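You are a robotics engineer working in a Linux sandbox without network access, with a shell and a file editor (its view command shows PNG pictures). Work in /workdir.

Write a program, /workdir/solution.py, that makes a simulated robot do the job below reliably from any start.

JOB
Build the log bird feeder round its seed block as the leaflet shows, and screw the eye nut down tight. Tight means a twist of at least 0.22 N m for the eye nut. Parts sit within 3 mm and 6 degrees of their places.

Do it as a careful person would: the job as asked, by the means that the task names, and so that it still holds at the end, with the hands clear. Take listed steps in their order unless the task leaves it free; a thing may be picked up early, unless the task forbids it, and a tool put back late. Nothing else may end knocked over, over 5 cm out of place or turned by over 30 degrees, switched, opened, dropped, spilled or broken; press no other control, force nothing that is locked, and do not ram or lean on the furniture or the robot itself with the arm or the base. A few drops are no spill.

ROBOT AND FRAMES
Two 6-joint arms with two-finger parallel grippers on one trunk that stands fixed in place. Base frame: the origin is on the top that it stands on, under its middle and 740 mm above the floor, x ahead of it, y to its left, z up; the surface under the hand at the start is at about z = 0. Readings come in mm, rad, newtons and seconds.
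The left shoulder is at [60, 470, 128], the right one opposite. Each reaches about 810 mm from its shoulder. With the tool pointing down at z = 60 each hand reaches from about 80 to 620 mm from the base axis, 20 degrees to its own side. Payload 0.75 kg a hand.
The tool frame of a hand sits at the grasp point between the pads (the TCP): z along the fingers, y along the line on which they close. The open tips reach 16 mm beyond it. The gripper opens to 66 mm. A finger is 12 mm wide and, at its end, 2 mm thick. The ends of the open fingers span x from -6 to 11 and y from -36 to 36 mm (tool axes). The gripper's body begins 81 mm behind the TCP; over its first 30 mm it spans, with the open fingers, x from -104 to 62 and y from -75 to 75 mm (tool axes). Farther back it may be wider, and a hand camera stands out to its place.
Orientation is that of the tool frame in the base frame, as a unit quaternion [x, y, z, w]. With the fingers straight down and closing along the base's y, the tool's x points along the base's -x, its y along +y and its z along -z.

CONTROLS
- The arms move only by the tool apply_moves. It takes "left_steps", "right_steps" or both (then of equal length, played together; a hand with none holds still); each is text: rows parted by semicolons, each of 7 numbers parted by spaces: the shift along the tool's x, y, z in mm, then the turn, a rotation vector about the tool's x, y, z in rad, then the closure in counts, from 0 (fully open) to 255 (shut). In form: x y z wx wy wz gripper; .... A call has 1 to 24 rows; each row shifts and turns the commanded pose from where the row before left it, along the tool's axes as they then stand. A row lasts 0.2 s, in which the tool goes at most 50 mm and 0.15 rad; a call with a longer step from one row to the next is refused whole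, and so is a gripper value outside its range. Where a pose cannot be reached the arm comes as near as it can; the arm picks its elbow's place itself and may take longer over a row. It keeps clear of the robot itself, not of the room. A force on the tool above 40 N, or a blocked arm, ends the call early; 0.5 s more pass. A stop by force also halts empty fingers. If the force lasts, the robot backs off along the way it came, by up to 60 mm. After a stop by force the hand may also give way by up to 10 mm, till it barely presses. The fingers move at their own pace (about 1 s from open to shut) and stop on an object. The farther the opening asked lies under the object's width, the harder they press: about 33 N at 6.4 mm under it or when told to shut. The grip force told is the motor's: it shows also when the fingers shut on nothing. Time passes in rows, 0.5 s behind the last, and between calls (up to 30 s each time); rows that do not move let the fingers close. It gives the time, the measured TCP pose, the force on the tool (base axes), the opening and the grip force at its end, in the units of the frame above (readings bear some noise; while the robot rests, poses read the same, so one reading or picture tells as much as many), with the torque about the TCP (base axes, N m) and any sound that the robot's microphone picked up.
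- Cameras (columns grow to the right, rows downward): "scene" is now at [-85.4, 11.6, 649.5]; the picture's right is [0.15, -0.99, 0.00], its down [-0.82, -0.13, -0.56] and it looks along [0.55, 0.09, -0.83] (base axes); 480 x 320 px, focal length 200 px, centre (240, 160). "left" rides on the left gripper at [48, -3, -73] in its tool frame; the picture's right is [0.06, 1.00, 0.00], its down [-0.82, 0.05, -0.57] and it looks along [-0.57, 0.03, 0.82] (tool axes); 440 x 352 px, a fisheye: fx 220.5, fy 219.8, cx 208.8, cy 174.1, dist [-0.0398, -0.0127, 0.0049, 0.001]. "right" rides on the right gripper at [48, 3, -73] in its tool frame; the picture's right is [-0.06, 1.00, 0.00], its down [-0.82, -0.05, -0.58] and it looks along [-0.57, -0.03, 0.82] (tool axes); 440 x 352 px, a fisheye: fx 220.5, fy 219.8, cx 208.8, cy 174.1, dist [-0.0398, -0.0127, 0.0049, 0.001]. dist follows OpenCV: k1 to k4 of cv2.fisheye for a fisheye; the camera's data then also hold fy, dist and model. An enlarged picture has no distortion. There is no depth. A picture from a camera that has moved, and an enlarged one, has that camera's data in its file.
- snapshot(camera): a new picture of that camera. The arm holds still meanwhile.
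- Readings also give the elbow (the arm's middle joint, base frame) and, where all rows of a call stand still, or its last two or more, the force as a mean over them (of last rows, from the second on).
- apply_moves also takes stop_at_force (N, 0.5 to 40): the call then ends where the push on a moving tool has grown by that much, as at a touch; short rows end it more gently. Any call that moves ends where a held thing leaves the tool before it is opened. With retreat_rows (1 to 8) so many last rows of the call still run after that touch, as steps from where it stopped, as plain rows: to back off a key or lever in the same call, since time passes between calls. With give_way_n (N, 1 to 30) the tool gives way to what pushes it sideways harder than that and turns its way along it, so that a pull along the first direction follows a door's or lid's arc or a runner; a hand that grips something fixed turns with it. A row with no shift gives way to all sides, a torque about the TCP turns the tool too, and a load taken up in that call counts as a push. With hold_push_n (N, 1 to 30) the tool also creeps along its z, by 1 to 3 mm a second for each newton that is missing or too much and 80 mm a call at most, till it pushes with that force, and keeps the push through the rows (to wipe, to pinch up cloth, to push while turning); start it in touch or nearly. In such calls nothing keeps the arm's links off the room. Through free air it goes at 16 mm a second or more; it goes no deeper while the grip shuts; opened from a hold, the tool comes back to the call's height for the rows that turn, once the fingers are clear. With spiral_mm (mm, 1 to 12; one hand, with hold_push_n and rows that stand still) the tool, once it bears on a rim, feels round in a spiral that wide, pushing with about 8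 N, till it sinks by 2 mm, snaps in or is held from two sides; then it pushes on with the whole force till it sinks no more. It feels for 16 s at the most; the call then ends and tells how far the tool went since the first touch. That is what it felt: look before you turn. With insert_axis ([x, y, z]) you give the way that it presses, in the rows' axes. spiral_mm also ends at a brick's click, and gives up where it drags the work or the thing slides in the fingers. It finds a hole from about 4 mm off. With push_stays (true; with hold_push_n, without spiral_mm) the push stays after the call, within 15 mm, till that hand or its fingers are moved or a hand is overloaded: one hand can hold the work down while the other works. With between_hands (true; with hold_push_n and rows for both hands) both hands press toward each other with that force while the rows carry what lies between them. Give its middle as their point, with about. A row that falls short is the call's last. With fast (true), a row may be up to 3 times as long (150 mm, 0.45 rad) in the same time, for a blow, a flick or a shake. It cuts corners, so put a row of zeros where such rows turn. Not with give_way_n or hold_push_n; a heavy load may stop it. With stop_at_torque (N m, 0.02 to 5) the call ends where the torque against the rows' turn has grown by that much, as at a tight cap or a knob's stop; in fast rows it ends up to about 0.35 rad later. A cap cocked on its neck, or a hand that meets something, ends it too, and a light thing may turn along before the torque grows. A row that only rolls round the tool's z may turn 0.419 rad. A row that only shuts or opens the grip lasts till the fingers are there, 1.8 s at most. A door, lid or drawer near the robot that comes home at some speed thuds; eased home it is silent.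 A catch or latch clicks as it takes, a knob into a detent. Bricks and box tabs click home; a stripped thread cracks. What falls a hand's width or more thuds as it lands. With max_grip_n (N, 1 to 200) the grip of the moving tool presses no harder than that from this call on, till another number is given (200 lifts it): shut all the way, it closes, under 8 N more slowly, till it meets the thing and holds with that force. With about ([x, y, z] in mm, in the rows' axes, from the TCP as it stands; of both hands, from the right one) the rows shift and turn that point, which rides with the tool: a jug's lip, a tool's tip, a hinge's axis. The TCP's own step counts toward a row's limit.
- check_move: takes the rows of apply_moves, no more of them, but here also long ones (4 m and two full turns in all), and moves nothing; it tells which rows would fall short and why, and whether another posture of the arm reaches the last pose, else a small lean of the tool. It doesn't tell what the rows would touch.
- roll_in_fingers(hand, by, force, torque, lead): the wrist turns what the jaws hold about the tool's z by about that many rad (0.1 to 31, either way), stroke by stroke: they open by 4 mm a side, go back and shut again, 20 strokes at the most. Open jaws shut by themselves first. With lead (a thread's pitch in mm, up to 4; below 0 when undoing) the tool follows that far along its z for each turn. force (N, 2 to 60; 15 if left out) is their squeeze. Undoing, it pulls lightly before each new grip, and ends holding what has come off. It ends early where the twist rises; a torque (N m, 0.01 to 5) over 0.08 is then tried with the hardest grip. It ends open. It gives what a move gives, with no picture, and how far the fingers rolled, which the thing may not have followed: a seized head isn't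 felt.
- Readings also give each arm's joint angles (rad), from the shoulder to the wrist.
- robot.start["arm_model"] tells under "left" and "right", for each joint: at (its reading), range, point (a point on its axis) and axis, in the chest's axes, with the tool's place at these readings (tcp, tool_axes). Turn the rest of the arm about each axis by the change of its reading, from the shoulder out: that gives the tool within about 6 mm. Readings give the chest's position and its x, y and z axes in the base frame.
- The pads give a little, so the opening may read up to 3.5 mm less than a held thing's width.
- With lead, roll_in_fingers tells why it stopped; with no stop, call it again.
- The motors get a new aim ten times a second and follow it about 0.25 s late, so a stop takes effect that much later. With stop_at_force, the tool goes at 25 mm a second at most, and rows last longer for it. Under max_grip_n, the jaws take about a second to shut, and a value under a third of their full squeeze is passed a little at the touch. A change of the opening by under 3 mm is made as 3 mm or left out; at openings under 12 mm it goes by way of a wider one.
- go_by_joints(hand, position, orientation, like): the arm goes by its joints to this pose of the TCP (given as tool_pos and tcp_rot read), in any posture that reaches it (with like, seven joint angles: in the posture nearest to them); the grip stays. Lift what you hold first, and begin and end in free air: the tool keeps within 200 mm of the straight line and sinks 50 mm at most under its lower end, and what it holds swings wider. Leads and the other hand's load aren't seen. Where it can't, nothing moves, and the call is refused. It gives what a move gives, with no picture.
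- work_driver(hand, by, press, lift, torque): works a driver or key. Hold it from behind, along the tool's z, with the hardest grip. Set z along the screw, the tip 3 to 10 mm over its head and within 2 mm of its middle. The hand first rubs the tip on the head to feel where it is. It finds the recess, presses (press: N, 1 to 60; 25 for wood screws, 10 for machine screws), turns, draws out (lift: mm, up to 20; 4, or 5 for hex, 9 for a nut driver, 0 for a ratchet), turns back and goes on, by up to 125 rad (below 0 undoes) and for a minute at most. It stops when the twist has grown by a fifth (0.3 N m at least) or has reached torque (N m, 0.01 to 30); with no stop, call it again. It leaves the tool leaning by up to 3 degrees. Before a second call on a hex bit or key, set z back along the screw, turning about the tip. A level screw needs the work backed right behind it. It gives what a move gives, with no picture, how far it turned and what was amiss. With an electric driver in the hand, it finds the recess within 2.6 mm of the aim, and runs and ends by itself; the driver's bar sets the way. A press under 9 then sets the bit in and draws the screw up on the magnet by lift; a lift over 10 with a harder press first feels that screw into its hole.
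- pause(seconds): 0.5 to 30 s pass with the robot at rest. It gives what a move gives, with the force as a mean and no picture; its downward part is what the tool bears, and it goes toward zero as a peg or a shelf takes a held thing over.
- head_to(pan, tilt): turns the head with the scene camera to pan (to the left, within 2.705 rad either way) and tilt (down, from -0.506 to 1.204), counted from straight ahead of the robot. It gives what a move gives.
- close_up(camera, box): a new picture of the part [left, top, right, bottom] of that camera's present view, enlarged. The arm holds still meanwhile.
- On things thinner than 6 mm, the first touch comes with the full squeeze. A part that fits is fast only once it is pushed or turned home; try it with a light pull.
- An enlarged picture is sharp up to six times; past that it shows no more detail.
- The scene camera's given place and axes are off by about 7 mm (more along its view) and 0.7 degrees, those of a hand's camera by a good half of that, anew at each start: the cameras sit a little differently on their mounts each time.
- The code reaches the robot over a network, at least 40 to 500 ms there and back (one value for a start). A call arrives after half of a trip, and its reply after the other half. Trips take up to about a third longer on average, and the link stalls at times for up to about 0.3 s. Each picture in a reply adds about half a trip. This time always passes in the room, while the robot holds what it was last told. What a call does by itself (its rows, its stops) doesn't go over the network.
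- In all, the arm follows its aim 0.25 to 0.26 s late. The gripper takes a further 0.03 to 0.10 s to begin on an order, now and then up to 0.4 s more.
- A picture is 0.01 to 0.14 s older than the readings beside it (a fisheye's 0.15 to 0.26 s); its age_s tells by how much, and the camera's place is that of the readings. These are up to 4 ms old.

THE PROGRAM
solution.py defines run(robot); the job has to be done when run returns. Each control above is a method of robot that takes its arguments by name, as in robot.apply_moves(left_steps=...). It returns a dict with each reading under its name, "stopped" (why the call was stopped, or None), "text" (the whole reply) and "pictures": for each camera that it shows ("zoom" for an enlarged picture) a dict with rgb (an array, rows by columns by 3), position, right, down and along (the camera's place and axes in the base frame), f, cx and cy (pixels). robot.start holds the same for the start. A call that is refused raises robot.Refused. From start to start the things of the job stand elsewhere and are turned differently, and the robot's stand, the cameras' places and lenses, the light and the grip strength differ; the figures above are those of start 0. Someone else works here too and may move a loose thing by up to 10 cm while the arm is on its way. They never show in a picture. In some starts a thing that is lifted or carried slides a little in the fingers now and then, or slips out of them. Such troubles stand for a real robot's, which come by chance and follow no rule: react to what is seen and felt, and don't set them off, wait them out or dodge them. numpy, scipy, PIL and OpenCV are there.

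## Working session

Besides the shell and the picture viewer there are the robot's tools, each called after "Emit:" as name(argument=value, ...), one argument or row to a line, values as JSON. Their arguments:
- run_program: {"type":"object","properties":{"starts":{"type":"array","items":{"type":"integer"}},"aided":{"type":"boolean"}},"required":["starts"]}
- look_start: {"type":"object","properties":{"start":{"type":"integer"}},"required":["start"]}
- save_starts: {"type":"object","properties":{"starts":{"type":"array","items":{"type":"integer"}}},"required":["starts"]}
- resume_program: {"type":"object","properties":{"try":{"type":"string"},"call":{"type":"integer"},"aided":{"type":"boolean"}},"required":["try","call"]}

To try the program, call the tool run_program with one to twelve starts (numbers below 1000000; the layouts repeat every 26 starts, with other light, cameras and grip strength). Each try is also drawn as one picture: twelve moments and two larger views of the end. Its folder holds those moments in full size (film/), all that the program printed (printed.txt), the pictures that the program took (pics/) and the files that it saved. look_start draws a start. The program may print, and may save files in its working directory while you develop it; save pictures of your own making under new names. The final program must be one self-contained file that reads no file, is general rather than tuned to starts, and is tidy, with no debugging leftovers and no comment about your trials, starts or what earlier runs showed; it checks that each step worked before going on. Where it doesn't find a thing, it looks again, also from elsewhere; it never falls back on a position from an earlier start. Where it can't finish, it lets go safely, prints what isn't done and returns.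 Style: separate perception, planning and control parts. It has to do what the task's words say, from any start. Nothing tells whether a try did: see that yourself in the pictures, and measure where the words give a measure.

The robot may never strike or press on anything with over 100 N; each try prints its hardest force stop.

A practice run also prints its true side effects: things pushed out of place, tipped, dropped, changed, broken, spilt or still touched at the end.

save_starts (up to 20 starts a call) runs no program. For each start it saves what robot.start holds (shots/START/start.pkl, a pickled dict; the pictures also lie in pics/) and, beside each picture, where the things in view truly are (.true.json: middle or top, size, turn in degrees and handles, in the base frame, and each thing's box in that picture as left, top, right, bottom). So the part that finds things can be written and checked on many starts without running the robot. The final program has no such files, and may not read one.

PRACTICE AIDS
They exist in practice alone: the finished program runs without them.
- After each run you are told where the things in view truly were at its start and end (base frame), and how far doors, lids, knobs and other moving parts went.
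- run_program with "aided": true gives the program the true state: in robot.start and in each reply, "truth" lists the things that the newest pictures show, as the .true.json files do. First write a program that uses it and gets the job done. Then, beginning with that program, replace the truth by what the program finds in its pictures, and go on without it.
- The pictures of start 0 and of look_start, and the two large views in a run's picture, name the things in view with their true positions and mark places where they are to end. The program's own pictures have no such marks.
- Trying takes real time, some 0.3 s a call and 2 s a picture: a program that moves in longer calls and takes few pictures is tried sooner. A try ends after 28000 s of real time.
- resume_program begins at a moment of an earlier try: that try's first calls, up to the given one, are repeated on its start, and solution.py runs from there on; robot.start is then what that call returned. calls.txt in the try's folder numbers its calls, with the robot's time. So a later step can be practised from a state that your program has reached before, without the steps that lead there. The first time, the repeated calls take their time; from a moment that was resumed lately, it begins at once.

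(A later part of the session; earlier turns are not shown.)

```bash
cd /workdir && wc -l src/*.py && cat src/j_hands.py
```

```text
   271 src/a_geometry.py
   158 src/b_shapes.py
   132 src/b_tkinds.py
   377 src/c_vision.py
   306 src/d_search.py
    68 src/f_kinematics.py
   449 src/g_planning.py
   307 src/h_control.py
   243 src/i_looks.py
   317 src/j_hands.py
   212 src/k_job.py
  2840 total
# ======================================================================================
# Control: handling the parts
# ======================================================================================

HARDEST = 200.0
TIGHT = 0.3


class Hands:
    """What the hands do with the parts, each step guided and checked by looks or by feel."""

    def __init__(self, rig, world, eyes):
        self.rig, self.world, self.eyes = rig, world, eyes
        self.gauges = {arm: TwistGauge() for arm in rig.arms}
        self.random = np.random.default_rng(0)

    def obstacles(self):
        """The surroundings, and the parts that no hand holds."""
        held = [arm.held for arm in self.rig.arms]
        return [body for body in (self.world.room, *self.world.parts) if body not in held]

    def space(self, arm):
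        other = self.rig.other(arm)
        return Space(self.obstacles() + other.bodies + [other.held] * bool(other.held))

    @staticmethod
    def rest_pose(arm):
        return tool_at((300, np.sign(arm.link.shoulder[1]) * 480, 290))

    def park(self, arm):
        if apart(arm.hand.pose, self.rest_pose(arm))[0] > 40:
            arm.travel(self.rest_pose(arm), self.space(arm))

    def back_off(self, arm):
        arm.glide(arm.hand.pose @ shift(z=-BACK_OFF))

    def withdraw(self, arm):
        """Draw a hand straight out from among things: upward if it holds a part, else backward."""
        space = self.space(arm)
        if not arm.held and arm.closure == SHUT:
            arm.spread(arm.opening + 12)
        for _ in range(10 if arm.held else 2):
            goal = shift(z=25) @ arm.hand.pose if arm.held else arm.hand.pose @ shift(z=-20)
            posture, cost = strain(arm.link, goal)
            now, then = clearance(arm.link, np.array([arm.joints, posture]), arm.opening, space, arm.load())
            if now > (6 if arm.held else 15) or then < min(now - 3, 0) or not np.isfinite(cost):
                return
            arm.glide(goal, pace=8.0, free=False)

    def view(self, place, distance, part=None):
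        """Bring an empty hand's camera so near to a place, where perhaps a part lies; return the arm."""
        blockers = [body for body in self.obstacles() if body is not part]
        plan = plan_view(self.rig.arms, place, distance, Space(self.obstacles()), blockers, self.random)
        if plan is None:
            return None
        arm, goal = plan
        self.park(self.rig.other(arm))
        arm.travel(goal, self.space(arm))
        arm.spread(FULL_OPENING)
        return arm

    def approach(self, arm, station, **sights):
        """Go to a station near things; where the hand's place there is in doubt, look from farther back first."""
        for back in (130.0, 70.0):
            doubt = arm.drift.doubt(arm.drift.posture(station))
            if np.sqrt(np.trace(doubt[:3, :3])) > back / 14:
                stops = [station @ shift(z=-back), shift(z=back / 2) @ station @ shift(z=-back / 2), shift(z=back) @ station]
                costs = stance_costs(arm.link, np.array([stops]), arm.opening, self.space(arm))
                if np.isfinite(costs.min()):
                    arm.travel(stops[np.argmin(costs)], self.space(arm))
                    self.eyes.look(arm, **sights)
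        arm.travel(station, self.space(arm))

    def close_on(self, grip, helper=None, sink=0.0, force=None):
        """Bring the fingers round a part, guided by the hand's camera, and close them."""
        arm, part, tool = grip.arm, grip.part, grip.tool
        part.sure = False
        arm.spread(grip.width + (10 if helper else 12))
        self.approach(arm, part.pose @ tool @ shift(z=-BACK_OFF), helper=helper)
        for _ in range(3):
            close = (part.middle, 45.0) if part.kind in (COLLAR, NUT) else None
            if self.eyes.look(arm, part, close=close, helper=helper) < 0.45:
                raise Trouble(f'the {part.kind.name} is not where it was')
            station = part.pose @ tool @ shift(z=-BACK_OFF)
            distance, angle = apart(station, arm.hand.pose)
            if distance < 7 and angle < 5:
                break
            arm.travel(station, self.space(arm))
        arm.glide(part.pose @ tool @ shift(z=-14), within=2.0)
        arm.glide(part.pose @ tool, within=1.3)
        if sink:
            arm.glide(shift(z=-sink) @ part.pose @ tool, pace=4.0, free=False)
        arm.squeeze(force or part.kind.squeeze)
        if abs(arm.opening + 1.5 - grip.width) > 4:
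            raise Trouble(f'the fingers have not closed on the {part.kind.name}')
        part.attach(arm.hand)
        arm.held, arm.width, part.sure = part, grip.width, True

    def take(self, grip):
        arm = grip.arm
        self.park(self.rig.other(arm))
        self.close_on(grip, sink=3.0 * (grip.part.kind is COLLAR and grip.part.pose[2, 2] > 0))
        arm.glide(shift(z=25) @ arm.hand.pose)
        self.withdraw(arm)

    def leave(self, arm, parent, local, room):
        """Let go of the held part, which then has this pose, opening by so much; and back off."""
        part = arm.held
        part.parent, part.local = parent, local
        arm.let_go(room)
        self.back_off(arm)
        return part

    def put_down(self, arm, place):
        """Lay the held part on a level top, in this pose."""
        place_in_air = shift(z=arm.held.kind.drop) @ place
        self.approach(arm, shift(z=25) @ place_in_air @ inverse(arm.held.local))
        with contextlib.suppress(Trouble):
            self.eyes.look(arm)
        arm.glide(shift(z=-3) @ place_in_air @ inverse(arm.held.local), pace=5.0, free=False)
        arm.held.sure = False
        self.leave(arm, None, place, 10)

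    def pinch(self, grip):
        """Lift the collar by its cone, which slides out of a firm grip; a light one holds it, if not every time."""
        arm, collar = grip.arm, grip.part
        for _ in range(8):
            self.close_on(grip, sink=4.0, force=4.0)
            stood = collar.pose
            with contextlib.suppress(Slip):
                arm.glide(shift(z=13) @ arm.hand.pose, pace=3.0, free=False)
                if arm.opening > 24:
                    return
                arm.glide(stood @ inverse(collar.local), pace=3.0, free=False)
            collar.parent, collar.local, arm.held = None, stood, None
        raise Trouble('the collar slides out of the fingers')

    def perch(self, collar):
        """Set the collar on a rail that is narrower than it, so that the fingers can reach past its rim."""
        plan = plan_perch(self.rig.arms, collar, rail_spots(self.world), Space(self.obstacles()))
        if plan is None:
            raise Trouble('there is no way to take the collar to a rail')
        grip, goal = plan
        arm = grip.arm
        self.park(self.rig.other(arm))
        self.pinch(grip)
        arm.travel(shift(z=10) @ goal, self.space(arm), pace=12.0)
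        rail = min(self.world.of(PARTS_TRAY, RACK), key=lambda part: apart(part.pose, goal)[0])
        goal = inverse(rail.pose) @ goal
        self.eyes.look(arm, rail)
        arm.glide(rail.pose @ goal, pace=4.0, within=1.5)
        arm.glide(shift(z=-4) @ rail.pose @ goal, pace=3.0, free=False)
        self.leave(arm, None, pose((*collar.position[:2], RAIL_TOP)), 12)

    def hand_over(self, giver, place, grip):
        """Hold the part at this place in the air, and have the other hand take it."""
        self.park(grip.arm)
        giver.travel(place @ inverse(giver.held.local), self.space(giver))
        self.eyes.look(giver)
        self.close_on(grip._replace(part=giver.held), giver)
        giver.let_go(10)
        self.back_off(giver)
        self.park(giver)

    def lose(self, arm):
        """Note that the held part has slipped: perhaps onto its seat, else to somewhere else."""
        part, arm.held, floor = arm.held, None, self.world.floor
        kind, seats = self.world.open_steps()[0]
        below = [seat for seat in seats if np.linalg.norm((part.pose - floor.pose @ seat)[:2, 3]) < 10]
        if below and kind is part.kind:
            part.parent, part.local, part.sure = floor, below[0], False
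        else:
            self.world.forget(part)

    def hover(self, arm, seat, height):
        return shift(z=height) @ self.world.floor.pose @ seat @ inverse(arm.held.local)

    def misfit(self, arm, seat, marks):
        """How far the marks of the held part are from their places."""
        return carry(arm.held.pose, marks) - carry(self.world.floor.pose @ seat, marks)

    def align(self, arm, seat, height, marks, within, **sights):
        """Look and correct, till the marks of the held part are within so many mm of straight above their places."""
        for _ in range(5):
            self.eyes.look(arm, **sights)
            error = self.misfit(arm, seat, marks)
            if np.linalg.norm(error[:, :2], axis=1).max() < within and np.abs(error[:, 2] - height).max() < 2.0:
                return
            arm.settle(self.hover(arm, seat, height), 0.7 * within, carry(arm.held.local, marks))

    def release(self, arm, seat, helper=None):
        """Leave the held part on its seat, and see whether it sits right."""
        arm.held.sure = False
        self.eyes.judge(helper or arm, self.leave(arm, self.world.floor, seat, 7))

    def lay(self, arm, seat):
        """Lay the held log or gable into the notches, and press it home before letting go."""
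        marks = [(-NOTCH_AT, 0, 0), (NOTCH_AT, 0, 0)]
        self.approach(arm, self.hover(arm, seat, 25))
        self.eyes.look(arm)
        for _ in range(3):
            arm.glide(self.hover(arm, seat, 8))
            self.align(arm, seat, 8, marks, 1.2)
            arm.glide(self.hover(arm, seat, 0), pace=3.0, free=False)
            arm.bear_down(10.0)
            arm.bear_down(0.0)
            if self.misfit(arm, seat, marks)[:, 2].mean() < 1.2:
                break
        self.release(arm, seat)

    def watch(self, arm, seat):
        """Bring the other hand's camera to where it sees the held part come down on its seat; return that arm or None."""
        helper, seated = self.rig.other(arm), self.hover(arm, seat, 0)
        stations = (arm.hand.pose, seated, seated @ shift(z=-BACK_OFF))
        busy = [body for station in stations for body in arm.bodies_at(station, arm.opening)]
        space, place = Space([*self.obstacles(), *busy, arm.held]), carry(self.world.floor.pose, 130 * Z)
        plan = plan_view([helper], place, 260.0, space, busy, self.random, slant=62.0)
        if plan:
            helper.travel(plan[1], self.space(helper))
            helper.spread(FULL_OPENING)
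        return plan and helper

    def sight_rod(self, arm, above, rod):
        """From beside a station above it, look past the held part at the tip of the rod."""
        aside = np.maximum(arm.camera.pose[:3, 1], (-1, -1, 0))
        stations = np.array([shift(*(aside * distance)) @ above for distance in (25, 15, 0)])
        arm.glide(stations[np.argmax(np.isfinite(stance_costs(arm.link, stations[None], arm.opening, self.space(arm))))])
        for _ in range(2):
            self.eyes.look(arm, self.world.floor, close=(rod - 5 * Z, 35.0))

    def enter(self, arm, seat, depth):
        """Set the held part's hole on the tip of the rod, and lower it by about so much; return the arm that watches.

        The roof hides the feeder from the hand that holds it, so the other hand watches. After
        two misses the aim is varied in a widening spiral.
        """
        kind, floor = arm.held.kind, self.world.floor
        top, mouth, rod = entry_height(kind, seat), [kind.mouth * Z], carry(floor.pose, ROD_TOP * Z)
        self.approach(arm, self.hover(arm, seat, top + 15))
        helper = self.watch(arm, seat) if kind is ROOF else None
        self.eyes.look(arm, helper=helper, head=(rod - 90 * Z, 150.0))
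        close = {ROOF: (rod - 80 * Z, 125.0), COLLAR: (rod, 40.0), NUT: (rod, 40.0)}.get(kind)
        sights = dict(helper=helper, head=(rod - 20 * Z, 110.0), close=close)
        reach = rod - arm.link.shoulder
        lead = -3 * reach * (1, 1, 0) * reach[2] / (reach[:2] @ reach[:2])
        for attempt in range(8):
            if kind in (COLLAR, NUT) and attempt % 3 == 0:
                self.sight_rod(arm, self.hover(arm, seat, top + 15), rod)
            scatter = rotation(2.4 * attempt * Z)[0] * (attempt > 1) * (0.6 + 0.2 * attempt)
            aim = shift(*((lead + scatter) @ floor.pose[:3, :3])) @ seat
            arm.glide(self.hover(arm, aim, top + 3))
            self.align(arm, aim, top + 3, mouth, 0.5, **sights)
            arm.dip(self.misfit(arm, seat, mouth)[0, 2] - top + depth + 3)
            self.eyes.look(arm, **sights)
            error = self.misfit(arm, seat, mouth)[0]
            if error[2] < top - depth / 2 and np.linalg.norm(error[:2]) < 5:
                return helper
            arm.dip(error[2] - top - 5)
        raise Trouble(f'the {kind.name} does not go over the rod')

    def thread(self, arm, seat):
        """Lower the held part down the rod onto its seat."""
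        helper = self.enter(arm, seat, 6.0)
        top, drop = entry_height(arm.held.kind, seat), arm.held.kind.drop
        for height in np.linspace(top, 12, int(top / 50) + 1)[1:]:
            arm.glide(self.hover(arm, seat, height), pace=10.0, free=False)
            self.eyes.look(arm)
        arm.glide(self.hover(arm, seat, drop), pace=4.0, free=False)
        self.release(arm, seat, helper)

    def start_nut(self, arm, seat):
        """Set the nut on the rod and give it its first turn; a light pull then shows whether the thread has caught."""
        for _ in range(3):
            self.enter(arm, seat, 2.0)
            angles = np.arange(0, 2 * FIRST_TURN + 1, 3)
            arc = np.array([self.hover(arm, seat @ turn(Z, -angle), -5) for angle in angles])
            costs = stance_costs(arm.link, np.array([arc, arc @ shift(z=-BACK_OFF)]), arm.width + 15, self.space(arm))
            arm.trace(arc[np.logical_and.accumulate((angles <= FIRST_TURN) | np.isfinite(costs))], free=False)
            height = arm.held.position[2]
            arm.dip(-8.0)
            if arm.held.position[2] < height + 3.5:
                arm.dip(0.0)
                self.leave_nut(arm, ROD_TOP - 2)
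                return
        raise Trouble('the thread of the eye nut does not catch')

    def leave_nut(self, arm, height):
        floor = self.world.floor
        angle = heading((inverse(floor.pose) @ arm.held.pose)[:3, 0])
        self.leave(arm, floor, shift(z=height) @ turn(Z, angle), 15)

    def stroke(self, nut):
        """Turn the nut on by one hand's stroke, bearing down so that the feeder stays; tell whether it is tight."""
        plan = plan_stroke(self.rig.arms, nut, Space([body for body in self.obstacles() if body is not nut]))
        if plan is None:
            raise Trouble('no hand reaches the eye nut')
        grip, span = plan
        arm, gauge = grip.arm, self.gauges[grip.arm]
        self.park(self.rig.other(arm))
        self.close_on(grip, force=HARDEST)
        start, axis, height = arm.hand.pose, pose(nut.position), (inverse(self.world.floor.pose) @ nut.pose)[2, 3]
        angle, twists = 0.0, [0.0, 0.0]
        try:
            while angle < span and min(twists[-2:]) < TIGHT:
                loaded = twists[-1] > TIGHT / 2
                step = (span - angle) / np.ceil((span - angle) / (12 if loaded else 26))
                arm.bear_down(30.0 if loaded else 20.0)
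                arc = [axis @ turn(Z, -angle - part) @ inverse(axis) @ start for part in np.linspace(0, step, 8)[1:]]
                arm.trace(arc, pace=30.0, free=False)
                angle = round(angle + step, 3)
                twists.append(gauge.twist(arm.hand.pose, arm.torque))
            arm.bear_down(0.0)
        finally:
            self.leave_nut(arm, height - angle / 360)
        return min(twists[-2:]) >= TIGHT
```

```bash
cd /workdir && cat src/k_job.py
```

```text
# ======================================================================================
# The job
# ======================================================================================

class Job:
    """Works through the leaflet's steps by what is known of the world, and recovers from troubles."""

    TRIES, STROKES = 12, 70

    def __init__(self, robot):
        self.rig, self.world = Rig(robot), World()
        self.eyes = Eyes(self.rig, self.world)
        self.hands = Hands(self.rig, self.world, self.eyes)
        self.tries, self.relaid = collections.Counter(), collections.Counter()
        self.upset, self.tight_strokes = False, 0

    def stage(self):
        """How many seats are still empty."""
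        return sum(len(seats) for _, seats in self.world.open_steps())

    def holder(self):
        return next((arm for arm in self.rig.arms if arm.held), None)

    def done(self):
        """The nut is tight down on the collar; if it stands higher, it has to feel tight twice."""
        if self.stage() or not self.tight_strokes:
            return False
        return self.tight_strokes > 1 or self.world.of(NUT)[0].local[2, 3] < NUT_DOWN + 3

    def work(self):
        while not self.done() and self.tries[self.stage()] < (self.TRIES if self.stage() else self.STROKES):
            self.tries[self.stage()] += 1
            self.attempt(self.advance)

    def attempt(self, action, *arguments):
        """Do something; a trouble is told and noted, for the next round to deal with."""
        try:
            action(*arguments)
        except (Trouble, ValueError) as trouble:
            print(f'Trouble: {trouble}')
            self.upset = True
            if isinstance(trouble, Slip) and trouble.arm.held:
                self.hands.lose(trouble.arm)

    def advance(self):
        """Put the next part in its place, or give the nut a stroke."""
        world = self.world
        if world.floor is None:
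            self.begin()
        if self.upset:
            self.recover()
        if world.stale:
            self.survey()
        while not self.holder() and not all(part.sure for part in world.feeder()):
            self.check(next(part for part in world.feeder() if not part.sure))
        if not self.stage():
            self.tight_strokes = self.tight_strokes + 1 if self.hands.stroke(world.of(NUT)[0]) else 0
            return
        kind, seats = world.open_steps()[0]
        if self.holder() and (self.holder().held.kind is not kind or self.tries[self.stage()] % 3 == 0):
            self.set_aside(self.holder())
        seat = max(seats, key=lambda seat: self.planner(kind, seat).hardness) if len(seats) > 1 else seats[0]
        self.deliver(self.holder() or self.fetch(kind, seat), seat)

    def begin(self):
        """Raise both hands out of the head camera's view, set up the cameras and find the parts."""
        for arm in self.rig.arms:
            if not arm.aim_known:
                arm.follow((arm.joints - 0.22 * np.eye(6)[1])[None], free=False)
                arm.renew_aim(self.hands.rest_pose(arm))
            self.eyes.calibrate_hand(arm)
        self.eyes.first_survey()
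        for arm in self.rig.arms:
            side = np.sign(arm.link.shoulder[1])
            arm.travel(tool_at((400, side * 300, 230), -10, -side * 30), self.hands.space(arm))
            self.eyes.look(arm)

    def recover(self):
        """Get the hands clear. What they may have disturbed has to be looked at again."""
        world = self.world
        if not self.holder() and any(np.linalg.norm((arm.hand.position - world.floor.position)[:2]) < 150 for arm in self.rig.arms):
            world.doubt_top()
        self.upset, world.stale = False, True
        for arm in sorted(self.rig.arms, key=lambda arm: bool(arm.held)):
            self.hands.withdraw(arm)

    def survey(self):
        for arm in sorted(self.rig.arms, key=lambda arm: bool(arm.held)):
            self.hands.park(arm)
        self.eyes.survey()

    def check(self, part):
        """Look at a part of the feeder from a few sides. If it lies askew it is laid again; if it has gone it is sought."""
        findings = []
        while len(findings) < 3 and not part.sure:
            arm = self.hands.view(part.middle, near(part.kind), part)
            findings.append(self.eyes.judge(arm, part) if arm else (0.4, part.local))
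        share, found = max(findings, key=lambda finding: finding[0])
        if share < 0.4 and not part.sure:
            self.world.forget(part)
            self.world.doubt_top()
        elif not part.sure and part.kind is not NUT and self.relaid[self.stage()] < 2:
            self.relaid[self.stage()] += 1
            part.parent, part.local = None, self.world.floor.pose @ found
        part.sure = True

    def locate(self, kind):
        """Look about till a loose part of this kind is known, and all such have been seen well."""
        world, places = self.world, None
        for _ in range(30):
            doubtful = [part for part in world.loose(kind) if not part.sure]
            if doubtful:
                self.explore(kind, doubtful[0].middle, near(kind), doubtful[0])
            elif world.loose(kind):
                return
            elif places is None:
                self.survey()
                places = search_places(world, kind)
            elif places:
                self.explore(kind, places.pop(0), 210.0)
        raise Trouble(f'no {kind.name} is to be found')

    def explore(self, kind, place, distance, part=None):
        arm = self.hands.view(place, distance, part)
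        if arm:
            self.eyes.explore(arm, kind, place)
        elif part:
            self.world.forget(part)

    def planner(self, kind, seat):
        retry = max(self.tries[self.stage()] - 1, 0)
        return Planner(self.rig.arms, self.hands.obstacles(), kind, self.world.floor.pose @ seat, retry)

    def fetch(self, kind, seat):
        """Take up a part for this seat, first one that lies on the feeder; return the arm."""
        world = self.world
        self.locate(kind)
        parts = [part for part in world.loose(kind) if np.linalg.norm((part.middle - world.floor.position)[:2]) < 80]
        parts = parts or world.loose(kind)
        if kind is COLLAR and parts[0].pose[2, 2] > 0.9 and parts[0].position[2] < RAIL_TOP - 3:
            self.hands.perch(parts[0])
        planner = self.planner(kind, seat)
        grip = planner.taking(parts) or planner.lifting(parts)
        if grip is None:
            parts[0].sure = False
            if self.tries[self.stage()] > 1:
                self.make_room(parts[0])
            raise Trouble(f'no hand can take the {kind.name}')
        self.hands.take(grip)
        return grip.arm

    def make_room(self, part):
        """Move the nearest of the loose parts round this one to somewhere else."""
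        def gap(other):
            return other.shape.distance(carry(inverse(other.pose) @ part.pose, part.kind.dots)).min()

        for other in sorted((other for other in self.world.loose() if other is not part and gap(other) < 80), key=gap):
            grip = self.planner(other.kind, inverse(self.world.floor.pose) @ other.pose).lifting([other])
            if grip:
                self.hands.take(grip)
                self.set_aside(grip.arm, avoid=[elbow_room(part)])
                return

    def deliver(self, arm, seat):
        """Seat the held part, handing it over first where that helps; if it cannot be seated as it is held, lay it down."""
        kind = arm.held.kind
        planner = self.planner(kind, seat)
        cost, place = planner.held_seating(arm)
        if cost > planner.HAND_OVER + planner.hardness:
            meeting = planner.meeting(arm, inverse(arm.held.local)[None], np.array([arm.width]), np.zeros(1))
            if meeting and meeting[2].cost < cost:
                self.hands.hand_over(arm, *meeting[1:])
                arm = meeting[2].arm
                cost, place = planner.held_seating(arm)
        if not np.isfinite(cost):
            self.set_aside(arm, planner)
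            return
        self.hands.park(self.rig.other(arm))
        put = self.hands.start_nut if kind is NUT else self.hands.lay if kind.mouth is None else self.hands.thread
        put(arm, seat @ inverse(planner.seat) @ place)

    def set_aside(self, arm, planner=None, avoid=()):
        """Lay the held part down; given a planner, if possible so that there is a way from there to its seat."""
        kind = arm.held.kind
        places = resting_places(arm, self.world.table, [*self.hands.obstacles(), *avoid], self.hands.random)
        if not len(places):
            raise Trouble(f'there is no place to lay the {kind.name} down')
        self.hands.park(self.rig.other(arm))
        useful = (place for place in places if planner and planner.taking([Part(kind, place)]))
        self.hands.put_down(arm, next(useful, places[0]))

    def finish(self):
        """Lay down what is still held, take the hands clear and tell how things stand."""
        for arm in self.rig.arms if self.world.floor else ():
            self.attempt(self.hands.withdraw, arm)
            for _ in range(3):
                if arm.held:
                    self.attempt(self.set_aside, arm)
            self.attempt(self.hands.park, arm)
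        lacking = [f'{len(seats)} x {kind.name}' for kind, seats in self.world.open_steps()]
        if lacking:
            print('Not done. Still to be put in place: ' + ', '.join(lacking) + '; then the eye nut has to be tightened.')
        else:
            print('The feeder is built and the eye nut is tight.' if self.done() else 'Not done: the eye nut is not tight.')


def run(robot):
    job = Job(robot)
    try:
        job.work()
    finally:
        job.finish()
```

```bash
cd /workdir && cat src/h_control.py && cat src/i_looks.py
```

```text
# ======================================================================================
# Control: the arms
# ======================================================================================

SHUT = 255


class Trouble(Exception):
    """A step has not worked out."""


class Refusal(Trouble):
    """The robot has refused a call, and has not moved."""


class Slip(Trouble):
    """The held part has left the fingers of an arm."""

    def __init__(self, arm):
        super().__init__(f'a part has slipped from the {arm.side} hand')
        self.arm = arm


class Drift:
    """Where the hand truly is for given joint readings, as learnt from looks.

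    The state is an offset for each joint, a shift and a turn of the arm's foot, and a twist
    of the hand that holds only near the posture of the last look.
    """

    NEAR = np.diag([1.5] * 3 + [0.006] * 3) ** 2

    def __init__(self, plain):
        self.plain, self.link = plain, copy.copy(plain)
        self.state, self.last = np.zeros(18), np.zeros(6)
        self.covariance = np.diag([0.03] * 6 + [7.0] * 3 + [0.012] * 3 + [0.0] * 6) ** 2
        self.covariance[12:, 12:] = self.NEAR

    def _kept(self, joints):
        return np.exp(-np.linalg.norm((joints - self.last) * (2, 2, 2, 1, 1, 0.5)) ** 2)

    def hand(self, joints):
        return nudge(self.link.tool(joints), self._kept(joints) * self.state[12:])

    def posture(self, hand):
        near = self._kept(self.link.postures(hand)[0]) * self.state[12:]
        return self.link.postures(nudge(hand, -near))[0]

    def _foresee(self, joints):
        """The hand's twist for each of the state's numbers, and the state's covariance, in this posture."""
        foot = np.eye(6)
        foot[:3, 3:] = np.cross(np.eye(3), self.link.tool(joints)[:3, 3] - self.link.shoulder).T
        keep = np.concatenate([np.ones(12), np.full(6, min(self._kept(joints), 0.95))])
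        covariance = self.covariance * np.outer(keep, keep)
        covariance[12:, 12:] += (1 - keep[-1] ** 2) * self.NEAR
        return np.hstack([self.link.jacobian(joints), foot, np.eye(6)]), covariance

    def doubt(self, joints):
        """The covariance of the hand's pose."""
        basis, covariance = self._foresee(joints)
        return basis @ covariance @ basis.T

    def learn(self, joints, hand, doubt):
        """Take in a look that has put the hand at this pose, and has left this doubt."""
        basis, covariance = self._foresee(joints)
        before = basis @ covariance @ basis.T
        gain = covariance @ basis.T @ np.linalg.inv(before)
        error = offset(hand, self.hand(joints))
        self.state[12:] *= self._kept(joints)
        self.state += gain @ error
        self.covariance, self.last = covariance - gain @ (before - doubt) @ gain.T, joints
        self.link.zero = self.state[:6].copy()
        self.link.shoulder, self.link.lean = self.plain.shoulder + self.state[6:9], rotation(self.state[9:12])
        self.state[12:] = offset(hand, self.link.tool(joints))


class Play:
    """How far each joint's command must lead it: by its sag, and by its friction in the way that it goes."""

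    SCATTER = np.array([1.6, 2.2, 2.8, 3.3, 3.0, 3.3]) / 1000
    LEAST_MOVE = np.array([0.9, 0.9, 1.0, 2.4, 1.8, 3.5]) / 1000

    def __init__(self):
        self.state = np.array([[0, -12, -2, 0, -3, 0], [2.5, 14, 6, 2.5, 2.5, 3]]).T / 1000
        self.covariance = np.array([np.diag([0.012, 0.4 * friction]) ** 2 for friction in self.state[:, 1]])
        self.way = np.zeros(6)

    @property
    def sag(self):
        return self.state[:, 0]

    def loosen(self, change):
        """Allow for a change of the load that the joints bear."""
        self.covariance[:, 0, 0] += (change * np.array([0.15, 1, 1, 0.8, 0.6, 0.4])) ** 2

    def commands(self, start, postures):
        """Commands for these postures. A joint that need not move is left in the middle of its play."""
        self.way, commands = np.zeros(6), []
        for posture in postures:
            moves = np.abs(posture - start) > self.LEAST_MOVE
            self.way, start = np.where(moves, np.sign(posture - start), self.way), np.where(moves, posture, start)
            commands.append(start + self.sag + self.way * self.state[:, 1])
        return np.array(commands)

    def learn(self, start, goal, end):
        """Take in where the joints have come to rest after a move through free air."""
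        self.loosen(0.0007 + 0.012 * min(np.abs(goal - start).max(), 1.0))
        error = goal - end + 0.002 * self.way * (np.abs(end - start) < 0.0005)
        for k in np.flatnonzero((self.way != 0) | (np.abs(error) > 0.005)):
            basis = np.array([1, self.way[k] or -np.sign(error[k])])
            spread = self.covariance[k] @ basis
            gain = spread / (basis @ spread + self.SCATTER[k] ** 2)
            self.state[k] += gain * (error[k] + (self.way[k] - basis[1]) * self.state[k, 1])
            self.covariance[k] += np.diag([0, 0.0002 ** 2]) - np.outer(gain, spread)


class TwistGauge:
    """Tells the twist on a turned nut from the joints' friction, which shows in the same reading.

    The friction is what was read on earlier strokes, with the hand at about the same heading.
    """

    def __init__(self):
        self.headings, self.readings = [], []

    def twist(self, hand, torque):
        now = heading(hand[:3, 2])
        near = [reading for at, reading in zip(self.headings, self.readings) if abs(wrapped(at - now)) < 15]
        self.headings.append(now)
        self.readings.append(torque[2])
        return torque[2] - (np.median(near) if len(near) > 2 else 0.4)


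class Arm:
    """One arm: the bodies that stand for it, and its moves. Poses are true ones, not readings."""

    def __init__(self, rig, side):
        self.rig, self.side = rig, side
        start = rig.robot.start
        self.plain = Linkage(start['arm_model'][side], start['chest position'])
        self.drift = Drift(self.plain)
        self.link = self.drift.link
        self.hand = Body(np.eye(4))
        self.held, self.width, self.closure = None, 0.0, 0
        self.play = Play()
        self.read(start)
        self.aim, self.aim_known, self.weight = self.plain.tool(self.joints), False, 0.0
        reading = pose(start[side + '_tool_pos'], Rotation.from_quat(start[side + '_tcp_rot']).as_matrix())
        self.camera = Camera(inverse(reading) @ given_pose(start['pictures'][side]), self.hand)

    def read(self, reply):
        self.joints = np.array(reply[self.side + '_joint angles'])[Linkage.REAL]
        self.opening, self.torque = reply[self.side + '_opening'], reply.get(self.side + '_torque')
        self.hand.pose = self.drift.hand(self.joints)
        self.bodies = gripper_bodies(self.hand, self.opening) + limb_bodies(self.link, self.joints)
        self.tips, self.roots, self.palm = self.bodies[:2], self.bodies[2:4], self.bodies[4]

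    def load(self):
        """The dots of what the hand holds, in its own frame; or None."""
        return self.held and carry(self.held.local, self.held.kind.dots)

    def bodies_at(self, hand, opening):
        return gripper_bodies(Body(hand), opening) + limb_bodies(self.link, self.drift.posture(hand))

    def _rows(self, aims):
        """Rows that take the commanded pose through these poses, split where a step is too long."""
        rows = []
        for aim in aims:
            distance, angle = apart(aim, self.aim)
            count = int(max(distance / 48, angle / 8.3)) + 1
            start, twist = self.aim, offset(aim, self.aim)
            for k in range(1, count + 1):
                target = nudge(start, twist * k / count)
                step, self.aim = inverse(self.aim) @ target, target
                rows.append(' '.join(f'{value:.5f}' for value in [*step[:3, 3], *rotvec(step)]) + f' {self.closure}')
        return rows

    def send(self, aims, **options):
        """Play the rows for these commanded poses."""
        rows = self._rows(aims)
        for first in range(0, len(rows), 24):
            self._heed(self.rig.call('apply_moves', **{self.side + '_steps': ';'.join(rows[first:first + 24])}, **options))

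    def lose_aim(self):
        self.aim, self.aim_known, self.weight = self.plain.tool(self.joints + self.play.sag), False, 0.0

    def renew_aim(self, aim=None):
        """In free air, make the commanded pose known again: where the hand is, or at a new aim."""
        aim = self.plain.tool(self.joints + self.play.sag) if aim is None else aim
        like = np.zeros(7)
        like[Linkage.REAL] = self.plain.postures(aim)[0]
        reply = self.rig.call('go_by_joints', hand=self.side, position=aim[:3, 3].tolist(),
                              orientation=Rotation.from_matrix(aim[:3, :3]).as_quat().tolist(), like=like.tolist())
        self.aim, self.aim_known = aim, True
        self._heed(reply)

    def _heed(self, reply):
        """Raise the trouble, if any, that the reply to a move tells of."""
        stopped = reply['stopped'] or ''
        if stopped:
            self.lose_aim()
        if self.held and ('left the tool' in stopped or self.opening < self.width - 5.5):
            raise Slip(self)
        if stopped:
            raise Trouble(f'the {self.side} arm was stopped: {stopped}')

    def _paced(self, postures, pace):
        """Postures for the rows of a move along these, at up to pace mm a row, gentle at both ends."""
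        places = carry(self.plain.tool(postures), [(0, 0, 0), (0, 0, -200), (150, 0, 0)])
        steps = np.maximum(np.linalg.norm(np.diff(places, axis=0), axis=2).max(axis=1),
                           200 * np.abs(np.diff(postures, axis=0)).max(axis=1))
        along = np.concatenate([[0], np.cumsum(steps + 1e-6)])
        count = int(along[-1] / pace + min(along[-1] / 8, 2.5)) + 1
        speeds = np.minimum(np.minimum(np.arange(count), np.arange(count)[::-1]) + 1, 3)
        at = along[-1] * np.cumsum(speeds) / speeds.sum()
        return np.column_stack([np.interp(at, along, column) for column in postures.T])

    def follow(self, postures, pace=30.0, free=True):
        """Move through these postures. In free air, learn from where the joints come to rest."""
        start, goal = self.joints, postures[-1]
        aims = shift(z=-self.weight) @ self.plain.tool(self.play.commands(start, self._paced(np.vstack([start, postures]), pace)))
        self.send([*aims, aims[-1]])
        if free and np.abs(goal - self.joints).max() > 0.07:
            self.lose_aim()
            raise Trouble(f'the {self.side} arm has fallen short')
        if free:
            self.play.learn(start, goal, self.joints)

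    def trace(self, poses, pace=15.0, free=True):
        """Move the hand through these poses."""
        self.follow(np.array([self.drift.posture(p) for p in poses]), pace, free)

    def glide(self, goal, pace=15.0, within=None, free=True):
        """Move the hand straight to a pose, and then correct it till it is within so many mm."""
        self.trace(line(self.hand.pose, goal)[1:], pace, free)
        if within:
            self.settle(goal, within)

    def settle(self, goal, within, marks=((0, 0, 0), (0, 0, -40), (0, 40, 0))):
        """Correct the hand till some points of it are within so many mm across, and twice that in height."""
        for attempt in range(10):
            error = (carry(goal, marks) - carry(self.hand.pose, marks)) * (1, 1, 0.5)
            if np.linalg.norm(error, axis=1).max() < within * (1 + attempt / 10):
                return
            self.trace([goal])

    def travel(self, goal, space, pace=None):
        """Take the hand to a pose by a free path."""
        if not self.aim_known:
            with contextlib.suppress(Refusal):
                self.renew_aim()
        corners = Path(self.link, self.joints, self.drift.posture(goal), self.opening, space, self.load()).find()
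        if corners is None:
            raise Trouble(f'no free path for the {self.side} arm')
        self.follow(np.vstack([np.linspace(a, b, 20)[1:] for a, b in zip(corners, corners[1:])]), pace or (25.0 if self.held else 35.0))

    def dip(self, depth):
        """Lower the hand by the shoulder alone. The other joints are held by their friction, and so add no scatter."""
        step = np.eye(6)[1] * depth / -self.link.jacobian(self.joints)[2, 1]
        self.follow((self.joints + step)[None], pace=3.0, free=False)

    def bear_down(self, weight):
        """Aim so many mm below the hand's way from now on: each mm presses with about 0.4 N."""
        change, self.weight = weight - self.weight, weight
        if change:
            self.send([shift(z=-change * share) @ self.aim for share in (0.5, 1.0)])

    def spread(self, opening):
        """Set the fingers so far apart."""
        self.closure = int(round(SHUT * (1 - np.clip(opening / FULL_OPENING, 0, 1))))
        self.send([self.aim] * 2)

    def let_go(self, room):
        """Open the fingers so much wider than the held part, and return that part."""
        part, self.held = self.held, None
        self.spread(self.width + room)
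        return part

    def squeeze(self, force):
        self.closure = SHUT
        self.send([self.aim] * 3, max_grip_n=force)


class Rig:
    """The robot with its two arms, whose bodies follow every reply."""

    def __init__(self, robot):
        self.robot = robot
        self.arms = [Arm(self, 'left'), Arm(self, 'right')]

    def call(self, control, **arguments):
        try:
            reply = getattr(self.robot, control)(**arguments)
        except self.robot.Refused as refusal:
            raise Refusal(f'{control} was refused: {refusal}') from refusal
        for arm in self.arms:
            if arm.side + '_joint angles' in reply:
                arm.read(reply)
        return reply

    def other(self, arm):
        return self.arms[arm is self.arms[0]]

    def bodies(self):
        return [body for arm in self.arms for body in arm.bodies]


# ======================================================================================
# Perception: looking through the robot's cameras
# ======================================================================================

class Eyes:
    """Takes pictures, and brings the world and the hands into line with them."""

    BARS = (0.72, 0.66, 0.6, 0.52)

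    def __init__(self, rig, world):
        self.rig, self.world = rig, world
        self.head = self.wide = None

    def _picture(self, camera, box=None):
        if box is None:
            return self.rig.call('snapshot', camera=camera)['pictures'][camera]
        return self.rig.call('close_up', camera=camera, box=[int(edge) for edge in box])['pictures']['zoom']

    def _close_view(self, name, whole, centre, radius):
        """An enlarged view of a ball of space, from the camera that took the whole view."""
        middle = whole.project(centre)
        half = max(radius * whole.focal[0] / np.linalg.norm(centre - whole.position), 27)
        half = np.minimum(np.array([1.5 if name == 'scene' else 1, 1]) * int(min(half, 130)), whole.size // 2)
        middle = np.clip(middle, half, whole.size - half).round()
        return View(self._picture(name, [*(middle - half), *(middle + half)]), whole.parent)

    def _panorama(self):
        """Six enlarged pictures of the table, joined into one view."""
        tile = np.array([3, 2]) * min(int(self.wide.focal[0] / 5), 53)
        top = self.wide.project(np.array([760.0, 0, 70]))[1]
        corner = np.clip([self.wide.size[0] / 2 - 1.5 * tile[0], top], 0, self.wide.size - tile * (3, 2)).astype(int)
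        rows = [[self._picture('scene', [*(corner + tile * (i, j)), *(corner + tile * (i + 1, j + 1))])
                 for i in range(3)] for j in range(2)]
        joined = np.vstack([np.hstack([picture['rgb'] for picture in row]) for row in rows])
        return View(dict(rows[0][0], rgb=joined), self.head)

    def _robot_in(self, view):
        """The bodies of the robot that may show in a view."""
        own = [arm.palm for arm in self.rig.arms if view.rides_on(arm.hand)]
        return [body for body in self.rig.bodies() if body not in own]

    def blockers(self, view):
        """All that may hide something from a view."""
        return [self.world.table, *self.world.parts, *self._robot_in(view)]

    def calibrate_hand(self, arm):
        """Find where the hand's camera sits, from the fingertips at several openings."""
        arm.camera.balance(self._picture(arm.side))
        sights = []
        for opening in (25.0, 45.0, FULL_OPENING):
            arm.spread(opening)
            view = View(self._picture(arm.side, (100, 80, 320, 300)), arm.camera)
            sights.append((view, arm.tips, arm.roots))
        Fit(sights, {arm.camera: information(4.0, 0.4)}).run((16, 12, 8, 5, 3, 2, 1, 1))

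    def first_survey(self):
        """Find all things from the head; turn it and start anew while one of the fixtures is missing."""
        for pan, tilt in ((0.0, 0.9), (0.1, 0.82), (-0.1, 0.96)):
            self.rig.call('head_to', pan=pan, tilt=tilt)
            self._survey_anew()
            if not any(self.world.lacks(kind) for kind in FIXTURES):
                return
        if self.world.lacks(FLOOR):
            raise Trouble('the feeder floor is not in sight')

    def _survey_anew(self):
        """Set up the head camera by the things that stand on the table, and find the parts."""
        world, picture = self.world, self._picture('scene')
        self.head = Camera(given_pose(picture))
        self.head.balance(picture)
        self.wide = View(picture, self.head)
        view = self._panorama()
        world.table, world.parts = find_table(self.wide), []
        if not world.discover(view, (RACK, FLOOR), self.rig.bodies(), (0.7, 0.6, 0.5)):
            return
        ahead = self.head.pose[:3, 2]
        along = shift(*(ahead * np.mean([part.position[2] for part in world.parts]) / -ahead[2]))
        for body in (self.head, *world.parts):
            body.pose = along @ body.pose
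        self._settle(view, world.parts, [], information(12.0, 0.7))
        world.table = find_table(self.wide)
        world.room = surroundings(world.table)
        for leaflet in world.discover(self.wide, (LEAFLET,), self.rig.bodies(), (0.75, 0.6, 0.4)):
            lower(leaflet, self.head.position, [])
        world.discover(view, KINDS[1:], self.rig.bodies(), self.BARS)
        for tray in world.of(PARTS_TRAY):
            if sum(carry(inverse(tray.pose), gable.position)[1] for gable in world.of(GABLE) if gable.pose[2, 2] > 0.9) > 0:
                tray.pose = tray.pose @ turn(Z, 180)
        self._settle(view, world.of(*KINDS[1:]), world.of(FLOOR, RACK, PARTS_TRAY), information(5.0, 0.5))
        for part in world.of(LOG, GABLE, ROOF):
            part.sure = part.pose[2, 2] > 0.9 and part.position[2] > RAIL_TOP + 5

    def _settle(self, view, parts, grounds, head_belief=None):
        """Put these parts down on the grounds, and fit them (and perhaps the head camera) to a view."""
        for part in sorted(parts, key=lambda part: part.kind not in FIXTURES):
            lower(part, view.position, grounds)
        free = {part: rest_belief(part.kind) for part in parts}
        if head_belief is not None:
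            free[self.head] = head_belief
        Fit([(view, parts, self.blockers(view))], free).run((4.0, 2.0, 1.5))

    def _discover(self, view, kinds, bars):
        """Add and return the lacking parts of these kinds that a view shows."""
        grounds = [part for part in self.world.parts if part.sure and part.kind is not LEAFLET]
        found = self.world.discover(view, kinds, self._robot_in(view), bars)
        if found:
            self._settle(view, found, grounds)
        return found

    def survey(self):
        """From the head: follow the feeder if it has moved, forget what has gone and find what is lacking."""
        world, view = self.world, self._panorama()
        parts, feeder = world.loose(), world.feeder()
        free = {part: rest_belief(part.kind, 0.05, 3.0, 3.0) for part in (*parts, world.floor)}
        free[self.head] = information(2.5, 0.2)
        fit = Fit([(view, [*parts, *feeder, *world.of(RACK, PARTS_TRAY)], self.blockers(view))], free).run((4.0, 2.0, 1.5))
        gone = [part for part in parts if fit.support(part)[0] < 0.45 and fit.support(part)[1] > 0.8 * part.kind.size]
        share = fit.support(*feeder)[0]
        fit.undo([part for part in parts if apart(part.local, fit.belief[part])[0] < 5])
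        for part in gone:
            world.forget(part)
        if share < 0.55:
            self._follow_feeder(view, share)
        self._discover(view, [kind for kind in KINDS if kind not in FIXTURES], self.BARS)
        world.stale = False

    def _follow_feeder(self, view, share):
        """Seek the feeder round its last place; take the new place if more of its outline shows there."""
        feeder, blockers = self.world.feeder(), self.blockers(view)
        floor, before = feeder[0], feeder[0].pose
        floor.pose = best_slide(view, feeder, blockers, before, 112.0, 90.0)[0]
        fit = Fit([(view, feeder, blockers)], {floor: rest_belief(FLOOR)}).run((6.0, 3.0, 1.5))
        if fit.support(*feeder)[0] < share + 0.05:
            floor.pose = before

    def explore(self, arm, kind, place):
        """From the hand: find parts of a kind anew round a place. Those that are near enough become sure."""
        world = self.world
        for part in world.loose(kind):
            if not part.sure and np.linalg.norm(part.middle - place) < 30:
                world.forget(part)
        self.look(arm)
        view = View(self._picture(arm.side), arm.camera)
        for part in self._discover(view, [kind], self.BARS[::3]):
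            if np.linalg.norm(part.middle - place) < 50 + kind.size / 4:
                part.sure = self.look(arm, part, close=(part.middle, 0.6 * kind.size + 15), variants=part.mix_ups) > 0.5
                if not part.sure:
                    world.forget(part)

    def judge(self, arm, part):
        """Look at a part of the feeder, which becomes sure if it sits right; return its share and its pose on the floor."""
        seat, kind = part.local, part.kind
        variants = [turn(Z, angle) for angle in range(20, 180, 20)] if kind is NUT else ()
        share = self.look(arm, part, close=(part.middle, 45.0) if kind in (COLLAR, NUT) else None, variants=variants)
        found, error = part.local, offset(part.local, seat)
        if kind is NUT:
            part.sure = share > 0.45
        else:
            part.sure = (share > 0.45 and np.linalg.norm(error[:2]) < 2.7 and abs(error[2]) < 2.5 + kind.drop
                         and np.linalg.norm(error[3:]) < 5 * DEG)
            part.local = seat
        return share, found

    def _sight(self, view):
        """The parts that lie in a view, with all that may hide them."""
        parts = [part for part in self.world.parts if part.kind is not LEAFLET
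                 and view.shows(view.project(carry(part.pose, part.kind.dots))).any()]
        return view, parts, self.blockers(view)

    def _belief(self, part):
        """How firmly a part that is being worked on is taken to be where it was."""
        if part.parent is None:
            return rest_belief(part.kind, slip=4.0, swing=4.0)
        if part.parent is not self.world.floor:
            return information((1.5, 0.5, 1.5), (1.5, 3.0, 1.5), part.parent.pose)
        return information((0.3, 0.3, 1.0), (0.2, 0.2, 10.0)) if part.kind is NUT else information(2.0, 3.0)

    def look(self, arm, target=None, close=None, helper=None, head=None, variants=()):
        """Fit the hand, what it holds, the feeder and the target to new pictures; tell what share of the target shows.

        close and head are balls (centre, radius) to enlarge in the hand's and the head's camera; helper
        is the other arm, whose camera then looks too; variants are other turns that the target may have.
        With the floor as the target, the roof and the collar are fitted anew in their play round the rod.
        """
        world, arms = self.world, [arm, helper] if helper else [arm]
        wholes = [View(self._picture(each.side), each.camera) for each in arms]
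        closes = [self._close_view(each.side, whole, *close) for each, whole in zip(arms, wholes) if close]
        sights = [self._sight(view) for view in wholes + closes]
        from_head = [self._sight(self._close_view('scene', self.wide, *head))] if head else []
        seen = list(dict.fromkeys(part for _, parts, _ in sights + from_head for part in parts))
        worked = [part for part in seen if part is target or any(part is each.held for each in self.rig.arms)]
        others = [part for part in world.loose() if part in seen and part is not target]
        free = {each.hand: np.linalg.inv(each.drift.doubt(each.joints)) for each in arms}
        free.update({part: information(2.0, 2.0) for part in others})
        free[world.floor] = information((2.0, 2.0, 0.1), (0.1, 0.1, 0.7))
        free.update({part: self._belief(part) for part in worked})
        if target is world.floor:
            free.update({part: information(1.5, 2.0) for part in world.feeder() if part.kind in (ROOF, COLLAR)})
        if head:
            free[self.head] = information(2.5, 0.2)
        for each, whole in zip(arms, wholes):
            self._swing_hand(each, whole, seen)
        fit = Fit(sights + from_head, free).run((8.0, 4.0, 2.0, 1.2))
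        supports, (share, length) = {part: fit.support(part) for part in seen}, fit.support(*seen)
        fit.undo(others + [self.head] * bool(head))
        if share < 0.38 and length > 200:
            fit.undo(free)
            raise Trouble(f'the {arm.side} camera does not show things where they should be')
        for each in arms:
            each.drift.learn(each.joints, each.hand.pose, fit.covariance_of(each.hand))
        for part in others:
            if part.sure and supports[part][0] < 0.25 and supports[part][1] > 200:
                part.sure, world.stale = False, True
        for part in worked:
            if part.kind not in FIXTURES:
                supports[part] = self._reconsider(sights, part, supports[part], variants if part is target else ())
        if arm.held in seen and supports[arm.held][0] < 0.3 and supports[arm.held][1] > 200:
            raise Trouble(f'the {arm.held.kind.name} has shifted in the fingers')
        return supports.get(target, (0.0,))[0]

    def _swing_hand(self, arm, view, seen):
        """Where the hand's lean is in much doubt, find it roughly by the colours."""
        doubt = np.sqrt(np.diag(arm.drift.doubt(arm.joints))[3:].sum()) / DEG
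        resting = [part for part in seen if not part.rides_on(arm.hand)]
        if doubt > 1.5 and resting:
            wrist = carry(arm.hand.pose, -150 * Z)
            swing_into_place([view], arm.hand, wrist, resting, self.blockers(view), min(2.5 * doubt, 7.0))

    def _reconsider(self, sights, part, support, variants):
        """Try a fitted part also where it may have slid or been pushed to, and in other turns; return its support."""
        starts = [part.pose] + [part.pose @ variant for variant in variants]
        if part.parent in (None, self.world.floor):
            frame = pose(part.middle)
        else:
            frame = part.parent.pose @ turn(X, 90)
        if part.parent is not self.world.floor or part.kind.mouth is None:
            view, _, blockers = sights[0]
            reach, degrees = (15.0, 12.0) if support[0] > 0.5 else (24.0, 48.0)
            elsewhere, gain = best_slide(view, [part], blockers, frame, reach, degrees)
            starts += [elsewhere] if gain > 0.05 else []
        return best_fit(sights, part, starts, self._belief(part)) if len(starts) > 1 else support
```

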